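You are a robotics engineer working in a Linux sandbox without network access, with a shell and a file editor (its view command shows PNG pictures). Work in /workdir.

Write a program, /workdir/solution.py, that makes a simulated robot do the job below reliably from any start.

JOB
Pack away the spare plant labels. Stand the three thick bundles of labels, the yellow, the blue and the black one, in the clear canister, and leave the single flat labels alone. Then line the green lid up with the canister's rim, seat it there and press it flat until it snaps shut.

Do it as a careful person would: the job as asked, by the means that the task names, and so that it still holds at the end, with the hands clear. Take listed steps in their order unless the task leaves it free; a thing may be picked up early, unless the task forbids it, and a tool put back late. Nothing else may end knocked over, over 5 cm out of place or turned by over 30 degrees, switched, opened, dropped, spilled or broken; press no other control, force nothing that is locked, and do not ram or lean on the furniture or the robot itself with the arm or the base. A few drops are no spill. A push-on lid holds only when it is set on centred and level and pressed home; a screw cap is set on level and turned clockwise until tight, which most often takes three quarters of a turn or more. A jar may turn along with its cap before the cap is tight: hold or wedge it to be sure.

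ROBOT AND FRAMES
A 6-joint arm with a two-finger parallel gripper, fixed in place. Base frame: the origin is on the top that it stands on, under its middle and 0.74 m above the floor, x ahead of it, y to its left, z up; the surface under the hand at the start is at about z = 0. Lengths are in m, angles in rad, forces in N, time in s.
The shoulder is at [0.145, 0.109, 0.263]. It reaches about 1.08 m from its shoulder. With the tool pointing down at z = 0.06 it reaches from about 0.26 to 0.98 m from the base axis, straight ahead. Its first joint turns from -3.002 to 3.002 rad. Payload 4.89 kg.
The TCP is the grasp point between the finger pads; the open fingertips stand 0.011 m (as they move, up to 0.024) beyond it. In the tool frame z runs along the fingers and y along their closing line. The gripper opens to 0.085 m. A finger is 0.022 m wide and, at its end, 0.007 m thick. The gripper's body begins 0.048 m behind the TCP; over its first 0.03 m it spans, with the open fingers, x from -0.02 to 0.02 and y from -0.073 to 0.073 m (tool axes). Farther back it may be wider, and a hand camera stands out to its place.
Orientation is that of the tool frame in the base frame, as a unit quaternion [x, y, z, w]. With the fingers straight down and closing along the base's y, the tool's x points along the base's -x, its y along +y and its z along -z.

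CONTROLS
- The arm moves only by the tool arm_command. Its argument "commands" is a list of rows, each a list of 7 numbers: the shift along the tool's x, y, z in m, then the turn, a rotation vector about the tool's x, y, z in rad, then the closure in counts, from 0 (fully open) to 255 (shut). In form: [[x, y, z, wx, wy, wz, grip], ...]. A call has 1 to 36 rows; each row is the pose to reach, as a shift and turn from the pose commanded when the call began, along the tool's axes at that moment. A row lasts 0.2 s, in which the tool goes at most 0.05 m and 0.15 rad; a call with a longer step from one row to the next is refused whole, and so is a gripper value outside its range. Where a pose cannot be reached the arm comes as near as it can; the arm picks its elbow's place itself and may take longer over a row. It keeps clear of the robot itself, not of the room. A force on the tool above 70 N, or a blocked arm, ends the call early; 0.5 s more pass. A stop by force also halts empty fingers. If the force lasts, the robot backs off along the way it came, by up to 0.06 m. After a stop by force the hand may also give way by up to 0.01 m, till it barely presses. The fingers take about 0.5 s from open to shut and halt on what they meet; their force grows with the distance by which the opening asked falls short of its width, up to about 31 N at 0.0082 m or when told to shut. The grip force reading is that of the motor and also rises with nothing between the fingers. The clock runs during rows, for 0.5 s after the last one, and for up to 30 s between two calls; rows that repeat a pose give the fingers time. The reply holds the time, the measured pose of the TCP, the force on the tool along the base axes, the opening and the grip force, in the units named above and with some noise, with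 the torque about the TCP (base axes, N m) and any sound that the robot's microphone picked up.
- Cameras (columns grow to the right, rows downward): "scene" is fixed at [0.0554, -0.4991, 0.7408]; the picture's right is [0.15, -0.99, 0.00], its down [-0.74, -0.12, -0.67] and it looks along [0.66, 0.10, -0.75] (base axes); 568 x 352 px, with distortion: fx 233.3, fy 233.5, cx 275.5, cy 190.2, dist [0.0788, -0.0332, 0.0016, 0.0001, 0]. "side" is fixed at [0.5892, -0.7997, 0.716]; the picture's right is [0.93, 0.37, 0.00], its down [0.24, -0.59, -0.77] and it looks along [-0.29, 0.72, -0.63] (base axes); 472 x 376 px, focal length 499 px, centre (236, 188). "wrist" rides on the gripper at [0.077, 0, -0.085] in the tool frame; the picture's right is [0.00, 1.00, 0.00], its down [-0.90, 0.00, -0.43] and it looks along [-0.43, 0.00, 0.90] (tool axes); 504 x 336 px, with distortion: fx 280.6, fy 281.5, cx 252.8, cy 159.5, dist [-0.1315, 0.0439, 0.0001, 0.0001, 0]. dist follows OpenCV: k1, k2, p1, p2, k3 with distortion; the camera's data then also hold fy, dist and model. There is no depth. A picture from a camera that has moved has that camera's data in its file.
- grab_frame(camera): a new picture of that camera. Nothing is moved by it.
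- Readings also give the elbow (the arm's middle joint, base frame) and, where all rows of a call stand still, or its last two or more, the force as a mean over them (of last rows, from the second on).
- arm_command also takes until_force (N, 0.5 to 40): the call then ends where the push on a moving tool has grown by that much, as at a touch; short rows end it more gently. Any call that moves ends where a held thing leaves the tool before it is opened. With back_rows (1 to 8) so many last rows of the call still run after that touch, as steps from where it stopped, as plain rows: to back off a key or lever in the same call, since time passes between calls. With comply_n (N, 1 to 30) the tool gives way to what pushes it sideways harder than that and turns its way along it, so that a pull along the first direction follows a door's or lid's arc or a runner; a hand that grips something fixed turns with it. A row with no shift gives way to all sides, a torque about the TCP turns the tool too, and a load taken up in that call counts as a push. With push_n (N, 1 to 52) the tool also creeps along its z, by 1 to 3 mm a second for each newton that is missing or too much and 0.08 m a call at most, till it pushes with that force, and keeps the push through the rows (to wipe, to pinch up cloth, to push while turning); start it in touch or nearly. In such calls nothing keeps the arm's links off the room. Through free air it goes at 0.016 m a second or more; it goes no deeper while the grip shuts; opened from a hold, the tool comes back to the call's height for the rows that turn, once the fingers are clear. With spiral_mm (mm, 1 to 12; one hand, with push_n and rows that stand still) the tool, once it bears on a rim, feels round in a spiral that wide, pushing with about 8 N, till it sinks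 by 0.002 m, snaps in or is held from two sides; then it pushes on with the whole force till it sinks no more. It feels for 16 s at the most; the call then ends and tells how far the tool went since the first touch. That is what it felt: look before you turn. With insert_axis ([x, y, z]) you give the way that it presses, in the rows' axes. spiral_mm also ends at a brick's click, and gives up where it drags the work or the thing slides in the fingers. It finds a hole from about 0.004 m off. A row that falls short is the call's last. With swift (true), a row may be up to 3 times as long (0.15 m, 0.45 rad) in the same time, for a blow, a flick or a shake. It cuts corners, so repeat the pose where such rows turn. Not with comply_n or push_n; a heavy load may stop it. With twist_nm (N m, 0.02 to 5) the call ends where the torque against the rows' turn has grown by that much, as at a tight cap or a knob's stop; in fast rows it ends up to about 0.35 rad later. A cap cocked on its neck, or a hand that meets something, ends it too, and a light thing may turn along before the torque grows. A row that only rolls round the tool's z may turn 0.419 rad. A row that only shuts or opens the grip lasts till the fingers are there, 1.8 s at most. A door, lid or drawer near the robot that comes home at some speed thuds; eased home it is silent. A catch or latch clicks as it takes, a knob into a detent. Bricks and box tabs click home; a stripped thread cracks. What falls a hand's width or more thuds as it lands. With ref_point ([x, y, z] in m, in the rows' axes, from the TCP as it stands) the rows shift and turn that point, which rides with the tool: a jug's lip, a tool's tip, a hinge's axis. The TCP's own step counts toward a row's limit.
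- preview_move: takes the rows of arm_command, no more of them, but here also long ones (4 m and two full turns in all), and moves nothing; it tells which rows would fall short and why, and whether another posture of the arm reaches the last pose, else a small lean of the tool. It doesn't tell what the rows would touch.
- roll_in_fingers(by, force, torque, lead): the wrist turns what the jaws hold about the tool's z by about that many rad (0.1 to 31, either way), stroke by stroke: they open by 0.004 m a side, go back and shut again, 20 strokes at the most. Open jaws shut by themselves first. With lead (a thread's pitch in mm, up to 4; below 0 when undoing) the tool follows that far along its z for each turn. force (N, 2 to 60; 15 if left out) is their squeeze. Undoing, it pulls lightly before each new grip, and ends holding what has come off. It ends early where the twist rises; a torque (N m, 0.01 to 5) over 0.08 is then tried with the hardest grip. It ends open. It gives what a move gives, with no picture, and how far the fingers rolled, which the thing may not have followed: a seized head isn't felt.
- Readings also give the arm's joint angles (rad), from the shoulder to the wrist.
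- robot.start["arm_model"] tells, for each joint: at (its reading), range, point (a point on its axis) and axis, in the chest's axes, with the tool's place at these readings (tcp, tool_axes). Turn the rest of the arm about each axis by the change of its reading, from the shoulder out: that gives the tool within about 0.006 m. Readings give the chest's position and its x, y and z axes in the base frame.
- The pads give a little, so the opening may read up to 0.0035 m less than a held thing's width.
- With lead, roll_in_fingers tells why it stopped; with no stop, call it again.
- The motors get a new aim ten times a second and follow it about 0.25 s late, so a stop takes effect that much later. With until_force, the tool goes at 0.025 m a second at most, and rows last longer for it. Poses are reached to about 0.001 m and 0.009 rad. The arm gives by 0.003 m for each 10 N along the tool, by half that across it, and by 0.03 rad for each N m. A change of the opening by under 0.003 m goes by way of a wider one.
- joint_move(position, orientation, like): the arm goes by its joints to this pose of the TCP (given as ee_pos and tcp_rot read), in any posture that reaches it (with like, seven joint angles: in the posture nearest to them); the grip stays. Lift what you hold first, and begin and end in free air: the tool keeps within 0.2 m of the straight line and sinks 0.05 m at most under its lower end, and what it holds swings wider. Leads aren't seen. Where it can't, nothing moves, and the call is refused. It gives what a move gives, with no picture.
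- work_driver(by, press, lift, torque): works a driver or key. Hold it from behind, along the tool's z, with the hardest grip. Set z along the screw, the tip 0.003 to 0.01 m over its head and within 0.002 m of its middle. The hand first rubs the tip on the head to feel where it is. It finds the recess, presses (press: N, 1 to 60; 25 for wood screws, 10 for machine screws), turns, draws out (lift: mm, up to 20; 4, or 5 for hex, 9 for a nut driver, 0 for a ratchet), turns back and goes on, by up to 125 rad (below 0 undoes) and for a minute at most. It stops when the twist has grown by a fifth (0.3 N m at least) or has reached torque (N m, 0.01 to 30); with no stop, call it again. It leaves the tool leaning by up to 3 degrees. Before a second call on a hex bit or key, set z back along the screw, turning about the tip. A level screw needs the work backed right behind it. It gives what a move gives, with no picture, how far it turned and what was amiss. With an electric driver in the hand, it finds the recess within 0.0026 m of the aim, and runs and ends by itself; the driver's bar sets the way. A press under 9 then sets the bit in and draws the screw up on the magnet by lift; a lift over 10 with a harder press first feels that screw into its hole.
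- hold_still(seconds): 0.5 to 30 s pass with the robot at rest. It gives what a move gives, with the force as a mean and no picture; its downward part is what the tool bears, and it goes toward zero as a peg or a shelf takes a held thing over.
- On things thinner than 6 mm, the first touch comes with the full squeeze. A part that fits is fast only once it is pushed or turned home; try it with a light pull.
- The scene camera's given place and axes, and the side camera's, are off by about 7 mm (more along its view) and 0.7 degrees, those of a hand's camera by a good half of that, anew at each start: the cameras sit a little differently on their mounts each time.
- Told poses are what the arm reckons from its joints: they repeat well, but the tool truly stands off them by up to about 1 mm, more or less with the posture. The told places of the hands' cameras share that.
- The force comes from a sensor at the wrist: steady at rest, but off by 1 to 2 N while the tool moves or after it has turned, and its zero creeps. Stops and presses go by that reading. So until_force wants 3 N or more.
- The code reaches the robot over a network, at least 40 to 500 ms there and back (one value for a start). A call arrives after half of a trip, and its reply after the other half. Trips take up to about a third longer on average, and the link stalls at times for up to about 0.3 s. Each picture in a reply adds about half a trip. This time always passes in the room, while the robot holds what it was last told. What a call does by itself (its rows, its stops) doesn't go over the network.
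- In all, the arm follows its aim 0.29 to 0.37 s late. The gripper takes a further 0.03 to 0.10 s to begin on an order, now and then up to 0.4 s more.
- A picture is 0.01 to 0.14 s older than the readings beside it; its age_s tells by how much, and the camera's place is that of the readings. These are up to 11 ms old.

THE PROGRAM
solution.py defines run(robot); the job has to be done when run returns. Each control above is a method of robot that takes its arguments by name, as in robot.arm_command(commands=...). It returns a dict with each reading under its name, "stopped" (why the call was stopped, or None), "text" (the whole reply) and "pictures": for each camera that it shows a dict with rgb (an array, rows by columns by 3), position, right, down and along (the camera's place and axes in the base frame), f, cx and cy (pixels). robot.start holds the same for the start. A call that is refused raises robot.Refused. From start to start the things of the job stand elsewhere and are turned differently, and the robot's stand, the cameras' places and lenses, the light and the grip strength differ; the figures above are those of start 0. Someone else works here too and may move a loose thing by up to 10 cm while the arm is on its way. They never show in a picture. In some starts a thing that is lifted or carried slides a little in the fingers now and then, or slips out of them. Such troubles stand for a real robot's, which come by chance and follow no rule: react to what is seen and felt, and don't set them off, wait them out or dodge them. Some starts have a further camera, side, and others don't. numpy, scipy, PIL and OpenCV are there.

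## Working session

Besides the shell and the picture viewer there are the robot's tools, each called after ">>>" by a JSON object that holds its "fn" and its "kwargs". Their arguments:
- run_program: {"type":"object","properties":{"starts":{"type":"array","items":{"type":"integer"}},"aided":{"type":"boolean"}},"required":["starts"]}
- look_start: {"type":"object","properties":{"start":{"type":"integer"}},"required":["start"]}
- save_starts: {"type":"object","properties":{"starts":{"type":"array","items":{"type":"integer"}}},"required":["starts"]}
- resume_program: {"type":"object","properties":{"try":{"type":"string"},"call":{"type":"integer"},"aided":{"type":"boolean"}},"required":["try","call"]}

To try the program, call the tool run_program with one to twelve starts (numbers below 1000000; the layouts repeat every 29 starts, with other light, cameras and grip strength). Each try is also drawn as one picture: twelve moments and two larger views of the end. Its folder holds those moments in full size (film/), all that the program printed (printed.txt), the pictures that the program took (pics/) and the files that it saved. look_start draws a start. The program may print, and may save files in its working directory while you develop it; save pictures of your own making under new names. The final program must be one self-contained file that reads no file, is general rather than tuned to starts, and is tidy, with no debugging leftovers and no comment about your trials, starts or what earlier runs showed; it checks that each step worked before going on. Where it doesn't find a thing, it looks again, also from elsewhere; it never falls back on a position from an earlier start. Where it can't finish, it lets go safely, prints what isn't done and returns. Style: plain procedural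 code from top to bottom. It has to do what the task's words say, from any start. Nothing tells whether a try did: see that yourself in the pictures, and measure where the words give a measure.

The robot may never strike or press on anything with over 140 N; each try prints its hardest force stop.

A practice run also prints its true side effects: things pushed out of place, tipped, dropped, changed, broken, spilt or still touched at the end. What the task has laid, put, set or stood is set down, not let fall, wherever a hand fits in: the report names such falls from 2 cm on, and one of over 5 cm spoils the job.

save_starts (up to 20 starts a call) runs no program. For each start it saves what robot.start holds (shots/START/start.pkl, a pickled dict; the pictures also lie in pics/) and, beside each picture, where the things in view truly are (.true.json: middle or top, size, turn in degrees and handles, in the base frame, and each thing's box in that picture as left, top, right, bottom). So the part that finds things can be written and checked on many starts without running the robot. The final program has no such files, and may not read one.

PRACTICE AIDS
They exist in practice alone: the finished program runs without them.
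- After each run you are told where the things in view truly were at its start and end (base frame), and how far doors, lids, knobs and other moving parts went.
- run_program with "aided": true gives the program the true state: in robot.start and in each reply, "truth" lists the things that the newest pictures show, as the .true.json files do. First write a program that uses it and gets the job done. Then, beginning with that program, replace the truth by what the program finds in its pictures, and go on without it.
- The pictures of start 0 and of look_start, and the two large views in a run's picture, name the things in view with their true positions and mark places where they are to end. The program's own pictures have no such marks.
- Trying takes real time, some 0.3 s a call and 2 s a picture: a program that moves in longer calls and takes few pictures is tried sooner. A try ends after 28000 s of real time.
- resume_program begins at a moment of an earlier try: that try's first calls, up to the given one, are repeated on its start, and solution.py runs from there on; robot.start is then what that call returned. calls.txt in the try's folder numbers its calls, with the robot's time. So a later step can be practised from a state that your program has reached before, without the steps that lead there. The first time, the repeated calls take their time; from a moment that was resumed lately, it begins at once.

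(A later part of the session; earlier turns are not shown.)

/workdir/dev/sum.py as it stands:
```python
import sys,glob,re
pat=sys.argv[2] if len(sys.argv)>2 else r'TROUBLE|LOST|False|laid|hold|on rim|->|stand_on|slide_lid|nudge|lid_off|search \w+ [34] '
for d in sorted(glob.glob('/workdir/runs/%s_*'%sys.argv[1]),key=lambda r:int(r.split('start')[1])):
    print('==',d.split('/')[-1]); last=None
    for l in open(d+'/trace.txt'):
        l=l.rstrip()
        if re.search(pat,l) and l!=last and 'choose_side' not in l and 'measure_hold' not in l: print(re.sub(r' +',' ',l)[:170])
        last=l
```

>>> {"fn": "run_program", "kwargs": {"starts": [1018,1012,1009], "aided": true}}

```text
start 1018: the program ran to its end; ended at 551 s after 334 calls; force stops 0; side effects: none; picture: runs/089_start1018/film.png
truly, at the start (base frame, m): bundle of plant labels middle [0.644, -0.342, 0.069], turned -36.0 degrees; label canister middle [0.408, -0.472, 0.092], turned -46.0 degrees; bundle of plant labels middle [0.274, -0.338, 0.069], turned 59.0 degrees; bundle of plant labels middle [0.537, -0.24, 0.069], turned 16.0 degrees; plant label middle [0.392, -0.272, 0.001], turned 133.0 degrees; plant label middle [0.413, -0.246, 0.001], turned 140.0 degrees; plant label middle [0.433, -0.22, 0.001], turned 133.0 degrees; plant label middle [0.454, -0.194, 0.001], turned 138.0 degrees
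truly, at the end (base frame, m): bundle of plant labels middle [0.43, -0.449, 0.073], turned 44.0 degrees; label canister middle [0.408, -0.472, 0.092], turned -45.0 degrees; bundle of plant labels middle [0.406, -0.472, 0.073], turned -135.0 degrees; bundle of plant labels middle [0.386, -0.494, 0.073], turned 44.0 degrees; canister lid middle [0.408, -0.472, 0.179], turned 136.0 degrees; garden marker middle [0.487, -0.567, 0.009], turned 131.0 degrees; marker cap middle [0.528, -0.532, 0.01], turned 131.0 degrees; wooden dibber middle [0.56, -0.373, 0.007], turned -141.0 degrees; plant label middle [0.392, -0.272, 0.001], turned 133.0 degrees; plant label middle [0.413, -0.246, 0.001], turned 140.0 degrees; seed packet middle [0.441, -0.715, 0.02], turned 140.0 degrees
truly, parts that move: plant mister trigger turns from 0 (shut) to 20 (open) degrees: -0 at the start, -0 to -0 on the way, -0 at the end
the canister is not where it was
Done: the three bundles stand in the canister, and its lid has snapped shut.

start 1012: the program ran to its end; ended at 760 s after 410 calls; force stops 0; side effects: none; picture: runs/089_start1012/film.png
truly, at the start (base frame, m): bundle of plant labels middle [0.653, -0.159, 0.069], turned -45.0 degrees; label canister middle [0.289, -0.469, 0.092], turned 99.0 degrees; bundle of plant labels middle [0.359, -0.322, 0.069], turned 54.0 degrees; bundle of plant labels middle [0.409, -0.119, 0.069], turned -179.0 degrees; plant mister trigger middle [0.894, -0.278, 0.18], turned to -0.0 degrees (shut 0.0, open 20.0); wooden dibber middle [0.56, -0.373, 0.007], turned -141.0 degrees; sponge middle [0.739, -0.371, 0.016]; plant label middle [0.433, -0.22, 0.001], turned 133.0 degrees; plant label middle [0.454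, -0.194, 0.001], turned 138.0 degrees; plant mister middle [0.866, -0.265, 0.112], turned 155.0 degrees; plant label middle [0.413, -0.246, 0.001], turned 140.0 degrees; plant label middle [0.392, -0.272, 0.001], turned 133.0 degrees
truly, at the end (base frame, m): bundle of plant labels middle [0.32, -0.465, 0.073], turned -171.0 degrees; label canister middle [0.289, -0.469, 0.092], turned 99.0 degrees; bundle of plant labels middle [0.29, -0.469, 0.073], turned 11.0 degrees; bundle of plant labels middle [0.259, -0.475, 0.073], turned -171.0 degrees; canister lid middle [0.289, -0.469, 0.179], turned -82.0 degrees; seed packet middle [0.129, -0.395, 0.001], turned -49.0 degrees; soil block middle [0.115, -0.618, 0.026], turned 131.0 degrees; soil block middle [0.154, -0.663, 0.026], turned 130.0 degrees; garden marker middle [0.487, -0.567, 0.009], turned 131.0 degrees; soil block middle [0.189, -0.703, 0.026], turned 132.0 degrees; plant label middle [0.392, -0.272, 0.001], turned 133.0 degrees; marker cap middle [0.528, -0.532, 0.01], turned 131.0 degrees; soil block middle [0.078, -0.649, 0.026], turned 131.0 degrees
truly, parts that move: plant mister trigger turns from 0 (shut) to 20 (open) degrees: -0 at the start, -0 to -0 on the way, -0 at the end
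the yellow bundle slipped out
the yellow bundle is not where it was
Done: the three bundles stand in the canister, and its lid has snapped shut.

start 1009: the program ran to its end; ended at 689 s after 318 calls; force stops 0; side effects: none; picture: runs/089_start1009/film.png
truly, at the start (base frame, m): bundle of plant labels middle [0.311, 0.41, 0.069], turned 27.0 degrees; label canister middle [0.588, 0.191, 0.092], turned -58.0 degrees; bundle of plant labels middle [0.556, 0.074, 0.069], turned 170.0 degrees; bundle of plant labels middle [0.354, 0.051, 0.069], turned 8.0 degrees; canister lid middle [0.184, 0.453, 0.014], turned -135.0 degrees; plant label middle [0.335, 0.313, 0.001], turned -132.0 degrees; plant label middle [0.361, 0.292, 0.001], turned -137.0 degrees; plant label middle [0.387, 0.272, 0.001], turned -130.0 degrees
truly, at the end (base frame, m): bundle of plant labels middle [0.617, 0.21, 0.073], turned 32.0 degrees; label canister middle [0.591, 0.191, 0.092], turned -58.0 degrees; bundle of plant labels middle [0.592, 0.191, 0.073], turned -148.0 degrees; bundle of plant labels middle [0.564, 0.175, 0.073], turned 32.0 degrees; canister lid middle [0.591, 0.191, 0.179], turned -58.0 degrees; garden marker middle [0.708, 0.346, 0.009], turned -139.0 degrees; plant label middle [0.414, 0.251, 0.001], turned -137.0 degrees; marker cap middle [0.673, 0.387, 0.01], turned -139.0 degrees; seed packet middle [0.537, -0.012, 0.001], turned 41.0 degrees; plant label middle [0.387, 0.272, 0.001], turned -130.0 degrees; soil block middle [0.759, -0.026, 0.026], turned -139.0 degrees; soil block middle [0.805, 0.013, 0.026], turned -140.0 degrees; wooden dibber middle [0.514, 0.419, 0.007], turned -51.0 degrees
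truly, parts that move: soil blocker plunger slides from 0 (shut) to 53 (open) mm: -0 at the start, -0 to -0 on the way, -0 at the end
the canister is not where it was
Done: the three bundles stand in the canister, and its lid has snapped shut.
```

```bash
cd /workdir && python3 dev/sum.py 089 'TROUBLE|LOST|False|FAKE|stand_on|search canister|put_in|->' | cut -c1-110
```

```text
== 089_start1009
13 68s search canister 14 True 0.72/0.26 [0.588 0.193 0.092] e[0 2 0] y0.7 t0/0
18 146s FAKE shift
18 146s put_in_canister
19 154s confirm canister 0.21 e[-83 -9 0] y3.3 t0/0 LOST
19 154s TROUBLE the canister is not where it was
22 175s search canister 3 True 0.66/0.24 [0.589 0.193 0.092] e[1 2 0] y0.6 t0/0
22 175s put_in_canister
26 227s put_in_canister
30 276s FAKE shift
30 276s stand_on_table
33 317s confirm canister 0.21 e[-28 -77 0] y-3.3 t0/0 LOST
33 317s search canister 3 True 0.66/0.20 [0.591 0.192 0.092] e[1 1 0] y0.5 t0/0
35 337s stand_on_table
40 401s put_in_canister
59 689s -> True
== 089_start1012
13 57s search canister 14 True 0.71/0.34 [ 0.289 -0.47 0.092] e[ 0 -1 0] y0.6 t0/0
18 126s FAKE shift
18 126s put_in_canister
18 128s TROUBLE the yellow bundle slipped out
23 168s put_in_canister
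23 172s TROUBLE the yellow bundle slipped out
26 188s search yellow 3 False 0.60/0.40
40 243s confirm canister 0.26 e[-25 71 0] y16.6 t0/0 LOST
40 243s search canister 14 True 0.71/0.32 [ 0.288 -0.47 0.092] e[-1 -1 0] y0.8 t0/0
41 258s confirm yellow 0.55 e[-1 0 -2] y-25.8 t89/90 LOST
41 258s TROUBLE the yellow bundle is not where it was
46 300s FAKE shift
46 300s stand_on_table
51 367s put_in_canister
51 373s TROUBLE the yellow bundle slipped out
54 388s confirm canister 0.23 e[-85 -19 0] y6.7 t0/0 LOST
54 388s search canister 3 True 0.67/0.28 [ 0.288 -0.47 0.092] e[-1 -1 0] y0.2 t0/0
56 411s put_in_canister
60 457s put_in_canister
64 505s put_in_canister
83 760s -> True
== 089_start1018
13 43s search canister 14 True 0.74/0.33 [ 0.407 -0.472 0.092] e[-1 0 0] y0.4 t0/0
18 106s FAKE shift
18 106s put_in_canister
19 114s confirm canister 0.20 e[69 34 0] y0.4 t0/0 LOST
19 114s TROUBLE the canister is not where it was
22 126s search canister 3 True 0.66/0.19 [ 0.407 -0.471 0.092] e[-1 1 0] y-0.2 t0/0
22 126s put_in_canister
26 165s put_in_canister
30 208s FAKE shift
30 208s put_in_canister
31 215s confirm canister 0.19 e[ 84 -15 0] y1.6 t0/0 LOST
31 215s TROUBLE the canister is not where it was
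34 228s FAKE miss
34 228s stand_on_table
48 296s search canister 14 True 0.73/0.34 [ 0.407 -0.472 0.092] e[-1 0 0] y0.5 t0/0
50 315s put_in_canister
69 551s -> True
```

```bash
cd /workdir && rm -rf src_v4 && cp -r src src_v4 && cat src/*.py > solution.py && cp solution.py clean_v4.py && python3 -c "import ast;ast.parse(open('solution.py').read())" && awk 'length>120{print FNR": "length}' solution.py; grep -n -i -E "debug|truth|pickle|fake|open\(" solution.py; md5sum solution.py
```

```text
1dea3d6f09f0012e304e1fe171cdda56  solution.py
```

>>> {"fn": "run_program", "kwargs": {"starts": [1021,1022,1023,1024,1025,1026,1027,1028,1029,1030]}}

```text
start 1021: the program ran to its end; ended at 581 s after 291 calls; force stops 0; side effects: none; picture: runs/090_start1021/film.png
truly, at the start (base frame, m): bundle of plant labels middle [0.664, 0.02, 0.069], turned 60.0 degrees; label canister middle [0.643, -0.403, 0.092], turned 96.0 degrees; bundle of plant labels middle [0.505, -0.194, 0.069], turned 22.0 degrees; bundle of plant labels middle [0.297, -0.255, 0.013], turned 170.0 degrees; soil blocker plunger middle [0.14, -0.574, 0.107], slid to -0.0 (shut 0.0, open 0.053); soil blocker middle [0.14, -0.575, 0.087], turned -92.0 degrees; seed packet middle [0.371, -0.388, 0.001], turned -4.0 degrees; soil block middle [0.518, -0.556, 0.026], turned 176.0 degrees; soil block middle [0.514, -0.604, 0.026], turned 176.0 degrees; seed tray middle [0.463, -0.64, 0.032], turned 176.0 degrees
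truly, at the end (base frame, m): bundle of plant labels middle [0.672, -0.399, 0.073], turned 5.0 degrees; label canister middle [0.643, -0.403, 0.092], turned 94.0 degrees; bundle of plant labels middle [0.643, -0.401, 0.073], turned 5.0 degrees; bundle of plant labels middle [0.613, -0.403, 0.073], turned -176.0 degrees; canister lid middle [0.643, -0.403, 0.179], turned -86.0 degrees; soil block middle [0.631, -0.564, 0.026], turned 177.0 degrees; soil block middle [0.578, -0.56, 0.026], turned 175.0 degrees; soil block middle [0.685, -0.567, 0.026], turned 176.0 degrees; soil block middle [0.518, -0.556, 0.026], turned 176.0 degrees; garden marker middle [0.745, -0.257, 0.009], turned 176.0 degrees; seed packet middle [0.817, -0.394, 0.02], turned -175.0 degrees; soil block middle [0.628, -0.612, 0.026], turned 176.0 degrees; soil block middle [0.681, -0.615, 0.026], turned 177.0 degrees; soil block middle [0.574, -0.608, 0.026], turned 177.0 degrees; seed packet middle [0.806, -0.466, 0.003], turned 124.0 degrees; seed packet middle [0.84, -0.44, 0.005], turned -174.0 degrees
truly, parts that move: soil blocker plunger slides from 0 (shut) to 53 (open) mm: -0 at the start, -0 to -0 on the way, -0 at the end; plant mister trigger turns from 0 (shut) to 20 (open) degrees: -0 at the start, -0 to -0 on the way, -0 at the end
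the yellow bundle slipped out
Done: the three bundles stand in the canister, and its lid has snapped shut.

start 1022: the program ran to its end; ended at 467 s after 267 calls; force stops 0; side effects: none; picture: runs/090_start1022/film.png
truly, at the start (base frame, m): bundle of plant labels middle [0.598, 0.162, 0.069], turned -124.0 degrees; label canister middle [0.415, -0.216, 0.092], turned 78.0 degrees; bundle of plant labels middle [0.312, -0.234, 0.069], turned 94.0 degrees; bundle of plant labels middle [0.257, -0.182, 0.069], turned -34.0 degrees; soil blocker plunger middle [0.14, -0.574, 0.107], slid to -0.0 (shut 0.0, open 0.053); soil blocker middle [0.14, -0.575, 0.087], turned -92.0 degrees; seed packet middle [0.371, -0.388, 0.001], turned -4.0 degrees
truly, at the end (base frame, m): bundle of plant labels middle [0.446, -0.223, 0.073], turned 169.0 degrees; label canister middle [0.415, -0.217, 0.092], turned 78.0 degrees; bundle of plant labels middle [0.416, -0.216, 0.073], turned 168.0 degrees; bundle of plant labels middle [0.383, -0.21, 0.073], turned -11.0 degrees; canister lid middle [0.415, -0.217, 0.179], turned 79.0 degrees; plant label middle [0.47, -0.115, 0.001], turned 178.0 degrees; plant label middle [0.466, -0.082, 0.001], turned -175.0 degrees; plant label middle [0.462, -0.049, 0.001], turned 178.0 degrees; seed packet middle [0.371, -0.388, 0.001], turned -4.0 degrees; plant label middle [0.458, -0.016, 0.001], turned -177.0 degrees
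truly, parts that move: soil blocker plunger slides from 0 (shut) to 53 (open) mm: -0 at the start, -0 to -0 on the way, -0 at the end
Done: the three bundles stand in the canister, and its lid has snapped shut.

start 1023: the program ran to its end; ended at 427 s after 239 calls; force stops 0; side effects: none; picture: runs/090_start1023/film.png
truly, at the start (base frame, m): bundle of plant labels middle [0.727, -0.137, 0.069], turned -163.0 degrees; label canister middle [0.319, -0.325, 0.092], turned -18.0 degrees; bundle of plant labels middle [0.229, -0.226, 0.069], turned -98.0 degrees; bundle of plant labels middle [0.39, -0.064, 0.069], turned -52.0 degrees; canister lid middle [0.594, -0.042, 0.014], turned 135.0 degrees
truly, at the end (base frame, m): bundle of plant labels middle [0.331, -0.296, 0.073], turned 70.0 degrees; label canister middle [0.32, -0.325, 0.092], turned -19.0 degrees; bundle of plant labels middle [0.321, -0.325, 0.073], turned -110.0 degrees; bundle of plant labels middle [0.312, -0.352, 0.073], turned -109.0 degrees; canister lid middle [0.32, -0.325, 0.179], turned 161.0 degrees; plant label middle [0.392, -0.272, 0.001], turned 133.0 degrees; plant label middle [0.413, -0.246, 0.001], turned 140.0 degrees; plant label middle [0.433, -0.22, 0.001], turned 133.0 degrees; plant label middle [0.454, -0.194, 0.001], turned 138.0 degrees; seed packet middle [0.129, -0.395, 0.001], turned -49.0 degrees
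truly, parts that move: plant mister trigger turns from 0 (shut) to 20 (open) degrees: -0 at the start, -0 to -0 on the way, -0 at the end; soil blocker plunger slides from 0 (shut) to 53 (open) mm: -0 at the start, -0 to -0 on the way, -0 at the end
Done: the three bundles stand in the canister, and its lid has snapped shut.

start 1024: the program ran to its end; ended at 470 s after 275 calls; force stops 0; side effects: none; picture: runs/090_start1024/film.png
truly, at the start (base frame, m): bundle of plant labels middle [0.48, -0.387, 0.069], turned 40.0 degrees; label canister middle [0.244, -0.499, 0.092], turned 24.0 degrees; bundle of plant labels middle [0.269, -0.372, 0.069], turned -138.0 degrees; bundle of plant labels middle [0.465, -0.015, 0.069], turned -146.0 degrees; soil block middle [0.115, -0.618, 0.026], turned 131.0 degrees; soil block middle [0.078, -0.649, 0.026], turned 131.0 degrees; soil block middle [0.154, -0.663, 0.026], turned 130.0 degrees; soil block middle [0.117, -0.694, 0.026], turned 132.0 degrees; soil block middle [0.04, -0.679, 0.026], turned 131.0 degrees; seed tray middle [0.016, -0.639, 0.032], turned 131.0 degrees; soil block middle [0.189, -0.703, 0.026], turned 132.0 degrees; soil block middle [0.08, -0.725, 0.026], turned 130.0 degrees; seed packet middle [0.129, -0.395, 0.001], turned -49.0 degrees; soil block middle [0.153, -0.735, 0.026], turned 131.0 degrees; soil block middle [0.004, -0.71, 0.026], turned 131.0 degrees; soil block middle [0.116, -0.766, 0.026], turned 131.0 degrees
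truly, at the end (base frame, m): bundle of plant labels middle [0.257, -0.531, 0.073], turned -65.0 degrees; label canister middle [0.244, -0.499, 0.092], turned 25.0 degrees; bundle of plant labels middle [0.243, -0.501, 0.073], turned -65.0 degrees; bundle of plant labels middle [0.229, -0.473, 0.073], turned 115.0 degrees; canister lid middle [0.244, -0.499, 0.179], turned -155.0 degrees; soil block middle [0.115, -0.618, 0.026], turned 131.0 degrees; soil block middle [0.154, -0.663, 0.026], turned 130.0 degrees; seed packet middle [0.129, -0.395, 0.001], turned -49.0 degrees; soil block middle [0.189, -0.703, 0.026], turned 132.0 degrees; soil block middle [0.078, -0.649, 0.026], turned 131.0 degrees; soil block middle [0.117, -0.694, 0.026], turned 132.0 degrees; soil block middle [0.225, -0.744, 0.026], turned 131.0 degrees; soil block middle [0.153, -0.735, 0.026], turned 131.0 degrees; soil block middle [0.04, -0.679, 0.026], turned 131.0 degrees; garden marker middle [0.487, -0.567, 0.009], turned 131.0 degrees; soil block middle [0.08, -0.725, 0.026], turned 130.0 degrees
truly, parts that move: plant mister trigger turns from 0 (shut) to 20 (open) degrees: -0 at the start, -0 to -0 on the way, -0 at the end; soil blocker plunger slides from 0 (shut) to 53 (open) mm: -0 at the start, -0 to -0 on the way, -0 at the end
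Done: the three bundles stand in the canister, and its lid has snapped shut.

start 1025: the program ran to its end; ended at 601 s after 273 calls; force stops 0; side effects: none; picture: runs/090_start1025/film.png
truly, at the start (base frame, m): bundle of plant labels middle [0.542, -0.27, 0.069], turned 124.0 degrees; label canister middle [0.261, -0.578, 0.092], turned -167.0 degrees; bundle of plant labels middle [0.192, -0.493, 0.069], turned -131.0 degrees; bundle of plant labels middle [0.369, -0.126, 0.069], turned -21.0 degrees
truly, at the end (base frame, m): bundle of plant labels middle [0.267, -0.611, 0.073], turned 104.0 degrees; label canister middle [0.261, -0.579, 0.092], turned -166.0 degrees; bundle of plant labels middle [0.261, -0.58, 0.073], turned -77.0 degrees; bundle of plant labels middle [0.252, -0.55, 0.073], turned -76.0 degrees; canister lid middle [0.261, -0.579, 0.179], turned -167.0 degrees; soil block middle [0.119, -0.698, 0.026], turned 130.0 degrees; soil block middle [0.154, -0.739, 0.026], turned 132.0 degrees; soil block middle [0.079, -0.653, 0.026], turned 131.0 degrees; soil block middle [0.189, -0.78, 0.026], turned 131.0 degrees; garden marker middle [0.452, -0.602, 0.009], turned 131.0 degrees; soil block middle [0.082, -0.729, 0.026], turned 132.0 degrees; soil block middle [0.117, -0.77, 0.026], turned 131.0 degrees; soil block middle [0.043, -0.684, 0.026], turned 131.0 degrees; seed packet middle [0.405, -0.75, 0.02], turned 140.0 degrees; soil block middle [0.152, -0.81, 0.026], turned 132.0 degrees; marker cap middle [0.493, -0.567, 0.01], turned 131.0 degrees
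truly, parts that move: plant mister trigger turns from 0 (shut) to 20 (open) degrees: -0 at the start, -0 to -0 on the way, -0 at the end
Done: the three bundles stand in the canister, and its lid has snapped shut.

start 1026: the program ran to its end; ended at 511 s after 293 calls; force stops 0; side effects: none; picture: runs/090_start1026/film.png
truly, at the start (base frame, m): bundle of plant labels middle [0.745, -0.127, 0.069], turned 1.0 degrees; label canister middle [0.367, -0.491, 0.092], turned 44.0 degrees; bundle of plant labels middle [0.347, -0.374, 0.069], turned 133.0 degrees; bundle of plant labels middle [0.557, -0.226, 0.069], turned -93.0 degrees; plant label middle [0.392, -0.272, 0.001], turned 133.0 degrees
truly, at the end (base frame, m): bundle of plant labels middle [0.388, -0.513, 0.073], turned -46.0 degrees; label canister middle [0.367, -0.492, 0.092], turned 44.0 degrees; bundle of plant labels middle [0.367, -0.492, 0.073], turned 134.0 degrees; bundle of plant labels middle [0.347, -0.47, 0.073], turned -46.0 degrees; canister lid middle [0.367, -0.492, 0.18], turned -135.0 degrees; garden marker middle [0.487, -0.567, 0.009], turned 131.0 degrees; marker cap middle [0.528, -0.532, 0.01], turned 131.0 degrees; seed packet middle [0.441, -0.715, 0.02], turned 140.0 degrees; plant label middle [0.392, -0.272, 0.001], turned 133.0 degrees; wooden dibber middle [0.56, -0.373, 0.007], turned -141.0 degrees; soil block middle [0.154, -0.663, 0.026], turned 130.0 degrees; soil block middle [0.189, -0.703, 0.026], turned 132.0 degrees
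truly, parts that move: plant mister trigger turns from 0 (shut) to 20 (open) degrees: -0 at the start, -0 to -0 on the way, -0 at the end
the blue bundle slipped out
Done: the three bundles stand in the canister, and its lid has snapped shut.

start 1027: the program ran to its end; ended at 598 s after 349 calls; force stops 0; side effects: none; picture: runs/090_start1027/film.png
truly, at the start (base frame, m): bundle of plant labels middle [0.613, -0.141, 0.069], turned 144.0 degrees; label canister middle [0.609, -0.252, 0.092], turned -154.0 degrees; bundle of plant labels middle [0.3, -0.176, 0.069], turned 154.0 degrees; bundle of plant labels middle [0.348, -0.093, 0.069], turned -41.0 degrees
truly, at the end (base frame, m): bundle of plant labels middle [0.624, -0.281, 0.073], turned 115.0 degrees; label canister middle [0.61, -0.252, 0.092], turned -154.0 degrees; bundle of plant labels middle [0.61, -0.252, 0.073], turned 116.0 degrees; bundle of plant labels middle [0.596, -0.225, 0.073], turned -64.0 degrees; canister lid middle [0.61, -0.252, 0.179], turned -153.0 degrees; garden marker middle [0.745, -0.257, 0.009], turned 176.0 degrees; marker cap middle [0.749, -0.203, 0.01], turned 176.0 degrees; wooden dibber middle [0.66, -0.067, 0.007], turned -96.0 degrees; plant label middle [0.47, -0.115, 0.001], turned 178.0 degrees; plant label middle [0.466, -0.082, 0.001], turned -175.0 degrees; seed packet middle [0.817, -0.394, 0.02], turned -175.0 degrees
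truly, parts that move: soil blocker plunger slides from 0 (shut) to 53 (open) mm: -0 at the start, -0 to -0 on the way, -0 at the end; plant mister trigger turns from 0 (shut) to 20 (open) degrees: -0 at the start, -0 to -0 on the way, -0 at the end
the blue bundle slipped out
the black bundle slipped out
Done: the three bundles stand in the canister, and its lid has snapped shut.

start 1028: the program ran to its end; ended at 545 s after 262 calls; force stops 0; side effects: none; picture: runs/090_start1028/film.png
truly, at the start (base frame, m): bundle of plant labels middle [0.55, -0.344, 0.069], turned 91.0 degrees; label canister middle [0.279, -0.41, 0.092], turned 39.0 degrees; bundle of plant labels middle [0.154, -0.273, 0.069], turned 29.0 degrees; bundle of plant labels middle [0.405, -0.136, 0.069], turned 64.0 degrees; plant label middle [0.322, -0.343, 0.001], turned 133.0 degrees
truly, at the end (base frame, m): bundle of plant labels middle [0.298, -0.436, 0.073], turned 129.0 degrees; label canister middle [0.279, -0.411, 0.092], turned 39.0 degrees; bundle of plant labels middle [0.278, -0.412, 0.073], turned 130.0 degrees; bundle of plant labels middle [0.259, -0.389, 0.073], turned -51.0 degrees; canister lid middle [0.279, -0.411, 0.179], turned 39.0 degrees; plant label middle [0.322, -0.343, 0.001], turned 133.0 degrees; plant label middle [0.342, -0.317, 0.001], turned 140.0 degrees; plant label middle [0.363, -0.291, 0.001], turned 133.0 degrees; plant label middle [0.383, -0.264, 0.001], turned 138.0 degrees; wooden dibber middle [0.49, -0.443, 0.007], turned -141.0 degrees; seed packet middle [0.059, -0.466, 0.001], turned -49.0 degrees
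truly, parts that move: plant mister trigger turns from 0 (shut) to 20 (open) degrees: -0 at the start, -0 to -0 on the way, -0 at the end; soil blocker plunger slides from 0 (shut) to 53 (open) mm: -0 at the start, -0 to -0 on the way, -0 at the end
Done: the three bundles stand in the canister, and its lid has snapped shut.

start 1029: the program ran to its end; ended at 542 s after 269 calls; force stops 0; side effects: none; picture: runs/090_start1029/film.png
truly, at the start (base frame, m): bundle of plant labels middle [0.683, -0.294, 0.069], turned 90.0 degrees; label canister middle [0.369, -0.547, 0.092], turned -126.0 degrees; bundle of plant labels middle [0.197, -0.501, 0.069], turned 167.0 degrees; bundle of plant labels middle [0.291, -0.236, 0.069], turned 175.0 degrees
truly, at the end (base frame, m): bundle of plant labels middle [0.394, -0.567, 0.073], turned 143.0 degrees; label canister middle [0.369, -0.548, 0.092], turned -126.0 degrees; bundle of plant labels middle [0.37, -0.547, 0.073], turned 144.0 degrees; bundle of plant labels middle [0.345, -0.53, 0.073], turned 144.0 degrees; canister lid middle [0.369, -0.549, 0.18], turned -125.0 degrees; marker cap middle [0.457, -0.603, 0.01], turned 131.0 degrees; garden marker middle [0.416, -0.638, 0.009], turned 131.0 degrees; wooden dibber middle [0.49, -0.443, 0.007], turned -141.0 degrees; plant label middle [0.322, -0.343, 0.001], turned 133.0 degrees; seed packet middle [0.37, -0.786, 0.02], turned 140.0 degrees; plant label middle [0.342, -0.317, 0.001], turned 140.0 degrees
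truly, parts that move: plant mister trigger turns from 0 (shut) to 20 (open) degrees: -0 at the start, -0 to -0 on the way, -0 at the end
Done: the three bundles stand in the canister, and its lid has snapped shut.

start 1030: the program ran to its end; ended at 518 s after 265 calls; force stops 0; side effects: none; picture: runs/090_start1030/film.png
truly, at the start (base frame, m): bundle of plant labels middle [0.455, -0.091, 0.069], turned 151.0 degrees; label canister middle [0.45, -0.435, 0.092], turned 26.0 degrees; bundle of plant labels middle [0.31, -0.267, 0.069], turned -28.0 degrees; bundle of plant labels middle [0.571, -0.221, 0.069], turned -10.0 degrees; soil block middle [0.115, -0.618, 0.026], turned 131.0 degrees; soil block middle [0.154, -0.663, 0.026], turned 130.0 degrees; soil block middle [0.078, -0.649, 0.026], turned 131.0 degrees
truly, at the end (base frame, m): bundle of plant labels middle [0.465, -0.464, 0.073], turned 115.0 degrees; label canister middle [0.451, -0.435, 0.092], turned 25.0 degrees; bundle of plant labels middle [0.451, -0.436, 0.073], turned -65.0 degrees; bundle of plant labels middle [0.438, -0.407, 0.073], turned -65.0 degrees; canister lid middle [0.451, -0.435, 0.179], turned 25.0 degrees; marker cap middle [0.528, -0.532, 0.01], turned 131.0 degrees; wooden dibber middle [0.56, -0.373, 0.007], turned -141.0 degrees; garden marker middle [0.487, -0.567, 0.009], turned 131.0 degrees; plant label middle [0.392, -0.272, 0.001], turned 133.0 degrees; plant label middle [0.413, -0.246, 0.001], turned 140.0 degrees; plant label middle [0.433, -0.22, 0.001], turned 133.0 degrees; plant label middle [0.454, -0.194, 0.001], turned 138.0 degrees
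truly, parts that move: plant mister trigger turns from 0 (shut) to 20 (open) degrees: -0 at the start, -0 to -0 on the way, -0 at the end
Done: the three bundles stand in the canister, and its lid has snapped shut.
```

```bash
cd /workdir && md5sum solution.py && cat > dev/sheet.py <<'E'
import sys,glob,cv2,numpy as np
ims=[]
for d in sorted(glob.glob('/workdir/runs/%s_*'%sys.argv[1])):
    im=cv2.imread(sorted(glob.glob(d+'/film/*.png'))[-1]); im=cv2.resize(im,(384,240),interpolation=cv2.INTER_AREA)
    cv2.putText(im,d.split('start')[1],(4,18),0,0.6,(255,255,255),2); ims.append(im)
while len(ims)%4: ims.append(ims[0]*0)
cv2.imwrite('/workdir/out/sheet.png',np.vstack([np.hstack(ims[i:i+4]) for i in range(0,len(ims),4)]))
E
python3 dev/sheet.py 090
```

```text
1dea3d6f09f0012e304e1fe171cdda56  solution.py
```

View /workdir/out/sheet.png

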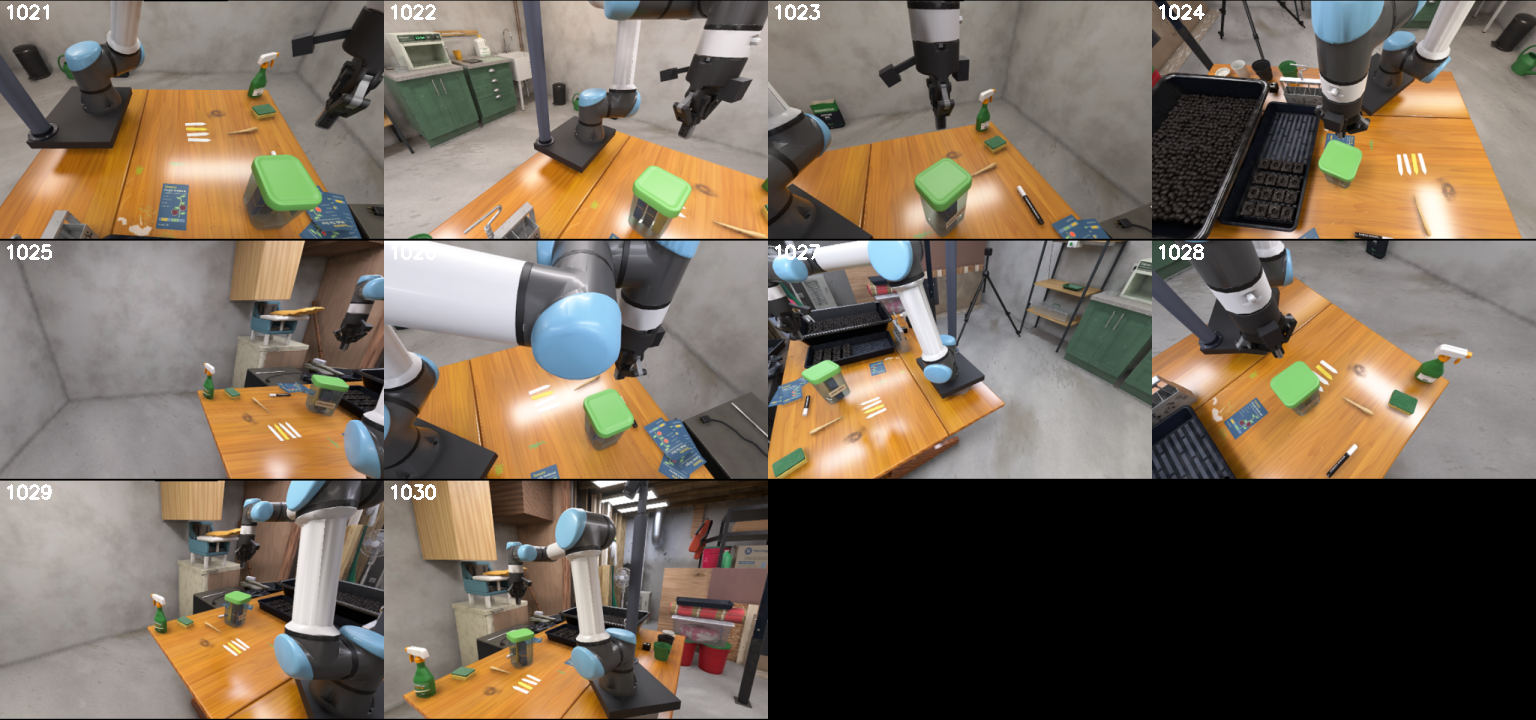

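>>> {"fn": "run_program", "kwargs": {"starts": [1031,1032,1033,1034,1035,1036,1037,1038,1039,1040]}}

```text
start 1031: the program ran to its end; ended at 413 s after 245 calls; force stops 0; side effects: none; picture: runs/091_start1031/film.png
truly, at the start (base frame, m): bundle of plant labels middle [0.646, -0.484, 0.069], turned -41.0 degrees; label canister middle [0.306, -0.528, 0.092], turned -148.0 degrees; bundle of plant labels middle [0.33, -0.386, 0.069], turned 156.0 degrees; bundle of plant labels middle [0.332, -0.18, 0.069], turned -65.0 degrees; plant label middle [0.392, -0.272, 0.001], turned 133.0 degrees; plant label middle [0.413, -0.246, 0.001], turned 140.0 degrees; plant label middle [0.433, -0.22, 0.001], turned 133.0 degrees; plant label middle [0.454, -0.194, 0.001], turned 138.0 degrees
truly, at the end (base frame, m): bundle of plant labels middle [0.323, -0.555, 0.073], turned -58.0 degrees; label canister middle [0.306, -0.529, 0.092], turned -148.0 degrees; bundle of plant labels middle [0.305, -0.528, 0.073], turned 122.0 degrees; bundle of plant labels middle [0.29, -0.503, 0.073], turned -57.0 degrees; canister lid middle [0.306, -0.529, 0.179], turned -148.0 degrees; soil block middle [0.154, -0.663, 0.026], turned 130.0 degrees; soil block middle [0.189, -0.703, 0.026], turned 132.0 degrees; soil block middle [0.115, -0.618, 0.026], turned 131.0 degrees; garden marker middle [0.487, -0.567, 0.009], turned 131.0 degrees; soil block middle [0.225, -0.744, 0.026], turned 131.0 degrees; marker cap middle [0.528, -0.532, 0.01], turned 131.0 degrees; soil block middle [0.117, -0.694, 0.026], turned 132.0 degrees; seed packet middle [0.441, -0.715, 0.02], turned 140.0 degrees; soil block middle [0.153, -0.735, 0.026], turned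 131.0 degrees; soil block middle [0.078, -0.649, 0.026], turned 131.0 degrees; seed packet middle [0.129, -0.395, 0.001], turned -49.0 degrees
truly, parts that move: plant mister trigger turns from 0 (shut) to 20 (open) degrees: -0 at the start, -0 to -0 on the way, -0 at the end
Done: the three bundles stand in the canister, and its lid has snapped shut.

start 1032: the program ran to its end; ended at 483 s after 261 calls; force stops 0; side effects: none; picture: runs/091_start1032/film.png
truly, at the start (base frame, m): bundle of plant labels middle [0.684, -0.256, 0.069], turned -134.0 degrees; label canister middle [0.42, -0.431, 0.092], turned -157.0 degrees; bundle of plant labels middle [0.286, -0.251, 0.069], turned 59.0 degrees; bundle of plant labels middle [0.334, -0.069, 0.069], turned 126.0 degrees
truly, at the end (base frame, m): bundle of plant labels middle [0.433, -0.459, 0.073], turned 113.0 degrees; label canister middle [0.421, -0.431, 0.092], turned -158.0 degrees; bundle of plant labels middle [0.42, -0.431, 0.073], turned 112.0 degrees; bundle of plant labels middle [0.409, -0.403, 0.073], turned 112.0 degrees; canister lid middle [0.421, -0.431, 0.179], turned 22.0 degrees; marker cap middle [0.528, -0.532, 0.01], turned 131.0 degrees; garden marker middle [0.487, -0.567, 0.009], turned 131.0 degrees; wooden dibber middle [0.56, -0.373, 0.007], turned -141.0 degrees; plant label middle [0.392, -0.272, 0.001], turned 133.0 degrees; plant label middle [0.413, -0.246, 0.001], turned 140.0 degrees; plant label middle [0.433, -0.22, 0.001], turned 133.0 degrees; plant label middle [0.454, -0.194, 0.001], turned 138.0 degrees
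truly, parts that move: plant mister trigger turns from 0 (shut) to 20 (open) degrees: -0 at the start, -0 to -0 on the way, -0 at the end
Done: the three bundles stand in the canister, and its lid has snapped shut.

start 1033: the program ran to its end; ended at 492 s after 268 calls; force stops 0; side effects: none; picture: runs/091_start1033/film.png
truly, at the start (base frame, m): bundle of plant labels middle [0.77, -0.295, 0.069], turned -8.0 degrees; label canister middle [0.416, -0.436, 0.092], turned -5.0 degrees; bundle of plant labels middle [0.211, -0.337, 0.069], turned -12.0 degrees; bundle of plant labels middle [0.451, -0.154, 0.069], turned 38.0 degrees
truly, at the end (base frame, m): bundle of plant labels middle [0.418, -0.407, 0.073], turned -96.0 degrees; label canister middle [0.415, -0.437, 0.092], turned -6.0 degrees; bundle of plant labels middle [0.413, -0.438, 0.073], turned 84.0 degrees; bundle of plant labels middle [0.41, -0.468, 0.073], turned 85.0 degrees; canister lid middle [0.415, -0.437, 0.179], turned -5.0 degrees; marker cap middle [0.528, -0.532, 0.01], turned 131.0 degrees; garden marker middle [0.487, -0.567, 0.009], turned 131.0 degrees; wooden dibber middle [0.56, -0.373, 0.007], turned -141.0 degrees; plant label middle [0.392, -0.272, 0.001], turned 133.0 degrees; plant label middle [0.413, -0.246, 0.001], turned 140.0 degrees; plant label middle [0.433, -0.22, 0.001], turned 133.0 degrees
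truly, parts that move: plant mister trigger turns from 0 (shut) to 20 (open) degrees: -0 at the start, -0 to -0 on the way, -0 at the end; soil blocker plunger slides from 0 (shut) to 53 (open) mm: -0 at the start, -0 to -0 on the way, -0 at the end
Done: the three bundles stand in the canister, and its lid has snapped shut.

start 1034: the program ran to its end; ended at 434 s after 268 calls; force stops 0; side effects: none; picture: runs/091_start1034/film.png
truly, at the start (base frame, m): bundle of plant labels middle [0.412, -0.141, 0.069], turned 122.0 degrees; label canister middle [0.272, -0.542, 0.092], turned 75.0 degrees; bundle of plant labels middle [0.211, -0.274, 0.069], turned -7.0 degrees; bundle of plant labels middle [0.496, -0.274, 0.069], turned 133.0 degrees; soil block middle [0.115, -0.618, 0.026], turned 131.0 degrees; soil block middle [0.078, -0.649, 0.026], turned 131.0 degrees; soil block middle [0.04, -0.679, 0.026], turned 131.0 degrees; seed tray middle [0.016, -0.639, 0.032], turned 131.0 degrees; soil block middle [0.154, -0.663, 0.026], turned 130.0 degrees
truly, at the end (base frame, m): bundle of plant labels middle [0.301, -0.551, 0.073], turned 165.0 degrees; label canister middle [0.272, -0.543, 0.092], turned 76.0 degrees; bundle of plant labels middle [0.27, -0.544, 0.073], turned -15.0 degrees; bundle of plant labels middle [0.242, -0.536, 0.073], turned 165.0 degrees; canister lid middle [0.271, -0.543, 0.18], turned -103.0 degrees; soil block middle [0.154, -0.663, 0.026], turned 130.0 degrees; soil block middle [0.115, -0.618, 0.026], turned 131.0 degrees; soil block middle [0.189, -0.703, 0.026], turned 132.0 degrees; soil block middle [0.225, -0.744, 0.026], turned 131.0 degrees; soil block middle [0.117, -0.694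, 0.026], turned 132.0 degrees; soil block middle [0.078, -0.649, 0.026], turned 131.0 degrees; soil block middle [0.153, -0.735, 0.026], turned 131.0 degrees; garden marker middle [0.487, -0.567, 0.009], turned 131.0 degrees; seed packet middle [0.129, -0.395, 0.001], turned -49.0 degrees; soil block middle [0.188, -0.775, 0.026], turned 132.0 degrees; soil block middle [0.08, -0.725, 0.026], turned 130.0 degrees
truly, parts that move: soil blocker plunger slides from 0 (shut) to 53 (open) mm: -0 at the start, -0 to -0 on the way, -0 at the end
Done: the three bundles stand in the canister, and its lid has snapped shut.

start 1035: the program ran to its end; ended at 1049 s after 584 calls; force stops 1, the hardest at 96 N; side effects: none; picture: runs/091_start1035/film.png
truly, at the start (base frame, m): bundle of plant labels middle [0.718, -0.162, 0.069], turned -65.0 degrees; label canister middle [0.324, -0.542, 0.092], turned -58.0 degrees; bundle of plant labels middle [0.285, -0.23, 0.069], turned -8.0 degrees; bundle of plant labels middle [0.31, -0.18, 0.069], turned -6.0 degrees; soil block middle [0.115, -0.618, 0.026], turned 131.0 degrees; soil block middle [0.078, -0.649, 0.026], turned 131.0 degrees; soil block middle [0.154, -0.663, 0.026], turned 130.0 degrees
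truly, at the end (base frame, m): bundle of plant labels middle [0.351, -0.527, 0.073], turned -147.0 degrees; label canister middle [0.324, -0.542, 0.092], turned -58.0 degrees; bundle of plant labels middle [0.297, -0.56, 0.073], turned 32.0 degrees; bundle of plant labels middle [0.324, -0.544, 0.073], turned -148.0 degrees; canister lid middle [0.324, -0.542, 0.179], turned 122.0 degrees; garden marker middle [0.487, -0.567, 0.009], turned 131.0 degrees; soil block middle [0.154, -0.663, 0.026], turned 130.0 degrees; soil block middle [0.189, -0.703, 0.026], turned 132.0 degrees; soil block middle [0.115, -0.618, 0.026], turned 131.0 degrees; soil block middle [0.225, -0.744, 0.026], turned 131.0 degrees; marker cap middle [0.528, -0.532, 0.01], turned 131.0 degrees; seed packet middle [0.441, -0.715, 0.02], turned 140.0 degrees; soil block middle [0.117, -0.694, 0.026], turned 132.0 degrees; soil block middle [0.153, -0.735, 0.026], turned 131.0 degrees; seed packet middle [0.382, -0.758, 0.003], turned 79.0 degrees; soil block middle [0.078, -0.649, 0.026], turned 131.0 degrees
truly, parts that move: plant mister trigger turns from 0 (shut) to 20 (open) degrees: -0 at the start, -0 to -0 on the way, -0 at the end; seed packet flap turns from 0 (shut) to 180 (open) degrees: 0 at the start, 0 to 0 on the way, 0 at the end
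the yellow bundle slipped out
the yellow bundle slipped out
the blue bundle slipped out
the blue bundle is not where it was
stopped in row 7: the force on the tool passed its limit at 96 N (the readings are from after the stop); the commanded pose is now the measured one
the blue bundle is not where it was
the blue bundle is not where it was
the blue bundle is not where it was
the blue bundle is not where it was
the bundle met something in the canister
the bundle met something in the canister
the bundle met something in the canister
the bundle met something in the canister
Done: the three bundles stand in the canister, and its lid has snapped shut.

start 1036: the program ran to its end; ended at 471 s after 244 calls; force stops 0; side effects: none; picture: runs/091_start1036/film.png
truly, at the start (base frame, m): bundle of plant labels middle [0.674, -0.158, 0.069], turned 70.0 degrees; label canister middle [0.318, -0.393, 0.092], turned -155.0 degrees; bundle of plant labels middle [0.204, -0.235, 0.069], turned -120.0 degrees; bundle of plant labels middle [0.38, -0.086, 0.069], turned 141.0 degrees; seed packet middle [0.129, -0.395, 0.001], turned -49.0 degrees
truly, at the end (base frame, m): bundle of plant labels middle [0.331, -0.424, 0.073], turned -65.0 degrees; label canister middle [0.318, -0.394, 0.092], turned -154.0 degrees; bundle of plant labels middle [0.317, -0.395, 0.073], turned -64.0 degrees; bundle of plant labels middle [0.304, -0.366, 0.073], turned 116.0 degrees; canister lid middle [0.318, -0.394, 0.179], turned 26.0 degrees; plant label middle [0.392, -0.272, 0.001], turned 133.0 degrees; plant label middle [0.413, -0.246, 0.001], turned 140.0 degrees; seed packet middle [0.129, -0.395, 0.001], turned -49.0 degrees; plant label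 middle [0.433, -0.22, 0.001], turned 133.0 degrees; garden marker middle [0.487, -0.567, 0.009], turned 131.0 degrees; marker cap middle [0.528, -0.532, 0.01], turned 131.0 degrees; plant label middle [0.454, -0.194, 0.001], turned 138.0 degrees
truly, parts that move: plant mister trigger turns from 0 (shut) to 20 (open) degrees: -0 at the start, -0 to -0 on the way, -0 at the end; soil blocker plunger slides from 0 (shut) to 53 (open) mm: -0 at the start, -0 to -0 on the way, -0 at the end
Done: the three bundles stand in the canister, and its lid has snapped shut.

start 1037: the program ran to its end; ended at 559 s after 295 calls; force stops 0; side effects: none; picture: runs/091_start1037/film.png
truly, at the start (base frame, m): bundle of plant labels middle [0.716, -0.081, 0.069], turned 104.0 degrees; label canister middle [0.387, -0.471, 0.092], turned 38.0 degrees; bundle of plant labels middle [0.202, -0.237, 0.069], turned 168.0 degrees; bundle of plant labels middle [0.376, -0.085, 0.069], turned 19.0 degrees
truly, at the end (base frame, m): bundle of plant labels middle [0.407, -0.496, 0.073], turned 127.0 degrees; label canister middle [0.388, -0.472, 0.092], turned 37.0 degrees; bundle of plant labels middle [0.388, -0.473, 0.073], turned 128.0 degrees; bundle of plant labels middle [0.371, -0.447, 0.073], turned -53.0 degrees; canister lid middle [0.388, -0.471, 0.18], turned -142.0 degrees; garden marker middle [0.487, -0.567, 0.009], turned 131.0 degrees; marker cap middle [0.528, -0.532, 0.01], turned 131.0 degrees; wooden dibber middle [0.56, -0.373, 0.007], turned -141.0 degrees; plant label middle [0.392, -0.272, 0.001], turned 133.0 degrees; plant label middle [0.413, -0.246, 0.001], turned 140.0 degrees; seed packet middle [0.441, -0.715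, 0.02], turned 140.0 degrees
truly, parts that move: plant mister trigger turns from 0 (shut) to 20 (open) degrees: -0 at the start, -0 to -0 on the way, -0 at the end
Done: the three bundles stand in the canister, and its lid has snapped shut.

start 1038: the program ran to its end; ended at 601 s after 275 calls; force stops 0; side effects: none; picture: runs/091_start1038/film.png
truly, at the start (base frame, m): bundle of plant labels middle [0.311, 0.41, 0.069], turned 27.0 degrees; label canister middle [0.588, 0.191, 0.092], turned -58.0 degrees; bundle of plant labels middle [0.556, 0.074, 0.069], turned 170.0 degrees; bundle of plant labels middle [0.354, 0.051, 0.069], turned 8.0 degrees; seed packet middle [0.537, -0.012, 0.001], turned 41.0 degrees; soil block middle [0.759, -0.026, 0.026], turned -139.0 degrees
truly, at the end (base frame, m): bundle of plant labels middle [0.615, 0.209, 0.073], turned 35.0 degrees; label canister middle [0.589, 0.192, 0.092], turned -57.0 degrees; bundle of plant labels middle [0.589, 0.193, 0.073], turned -147.0 degrees; bundle of plant labels middle [0.564, 0.174, 0.073], turned 32.0 degrees; canister lid middle [0.589, 0.192, 0.179], turned -58.0 degrees; garden marker middle [0.708, 0.346, 0.009], turned -139.0 degrees; plant label middle [0.414, 0.251, 0.001], turned -137.0 degrees; marker cap middle [0.673, 0.387, 0.01], turned -139.0 degrees; seed packet middle [0.537, -0.012, 0.001], turned 41.0 degrees; plant label middle [0.387, 0.272, 0.001], turned -130.0 degrees; soil block middle [0.759, -0.026, 0.026], turned -139.0 degrees; wooden dibber middle [0.514, 0.419, 0.007], turned -51.0 degrees
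truly, parts that move: soil blocker plunger slides from 0 (shut) to 53 (open) mm: -0 at the start, -0 to -0 on the way, -0 at the end
Done: the three bundles stand in the canister, and its lid has snapped shut.

start 1039: the program ran to its end; ended at 426 s after 255 calls; force stops 0; side effects: none; picture: runs/091_start1039/film.png
truly, at the start (base frame, m): bundle of plant labels middle [0.438, -0.107, 0.069], turned -49.0 degrees; label canister middle [0.299, -0.305, 0.092], turned -151.0 degrees; bundle of plant labels middle [0.214, -0.415, 0.069], turned 34.0 degrees; bundle of plant labels middle [0.332, -0.057, 0.069], turned 157.0 degrees
truly, at the end (base frame, m): bundle of plant labels middle [0.314, -0.332, 0.073], turned -61.0 degrees; label canister middle [0.299, -0.305, 0.092], turned -151.0 degrees; bundle of plant labels middle [0.3, -0.306, 0.073], turned 118.0 degrees; bundle of plant labels middle [0.285, -0.278, 0.073], turned 121.0 degrees; canister lid middle [0.299, -0.305, 0.18], turned 29.0 degrees; plant label middle [0.392, -0.272, 0.001], turned 133.0 degrees; plant label middle [0.413, -0.246, 0.001], turned 140.0 degrees; plant label middle [0.433, -0.22, 0.001], turned 133.0 degrees; plant label middle [0.454, -0.194, 0.001], turned 138.0 degrees; seed packet middle [0.129, -0.395, 0.001], turned -49.0 degrees
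truly, parts that move: soil blocker plunger slides from 0 (shut) to 53 (open) mm: -0 at the start, -0 to -0 on the way, -0 at the end; plant mister trigger turns from 0 (shut) to 20 (open) degrees: -0 at the start, -0 to -0 on the way, -0 at the end
Done: the three bundles stand in the canister, and its lid has snapped shut.

start 1040: the program ran to its end; ended at 407 s after 244 calls; force stops 0; side effects: none; picture: runs/091_start1040/film.png
truly, at the start (base frame, m): bundle of plant labels middle [0.408, -0.385, 0.069], turned -164.0 degrees; label canister middle [0.363, -0.545, 0.092], turned -129.0 degrees; bundle of plant labels middle [0.243, -0.335, 0.069], turned 47.0 degrees; bundle of plant labels middle [0.44, -0.045, 0.069], turned -113.0 degrees; seed packet middle [0.094, -0.431, 0.001], turned -49.0 degrees
truly, at the end (base frame, m): bundle of plant labels middle [0.388, -0.565, 0.073], turned 141.0 degrees; label canister middle [0.363, -0.546, 0.092], turned -129.0 degrees; bundle of plant labels middle [0.36, -0.547, 0.073], turned 141.0 degrees; bundle of plant labels middle [0.339, -0.527, 0.073], turned 141.0 degrees; canister lid middle [0.363, -0.546, 0.179], turned -129.0 degrees; garden marker middle [0.452, -0.602, 0.009], turned 131.0 degrees; marker cap middle [0.493, -0.567, 0.01], turned 131.0 degrees; seed packet middle [0.405, -0.75, 0.02], turned 140.0 degrees; wooden dibber middle [0.525, -0.408, 0.007], turned -141.0 degrees; plant label middle [0.357, -0.308, 0.001], turned 133.0 degrees; seed packet middle [0.389, -0.799, 0.005], turned 141.0 degrees; seed packet middle [0.346, -0.793, 0.003], turned 79.0 degrees
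truly, parts that move: plant mister trigger turns from 0 (shut) to 20 (open) degrees: -0 at the start, -0 to -0 on the way, -0 at the end
Done: the three bundles stand in the canister, and its lid has snapped shut.
```

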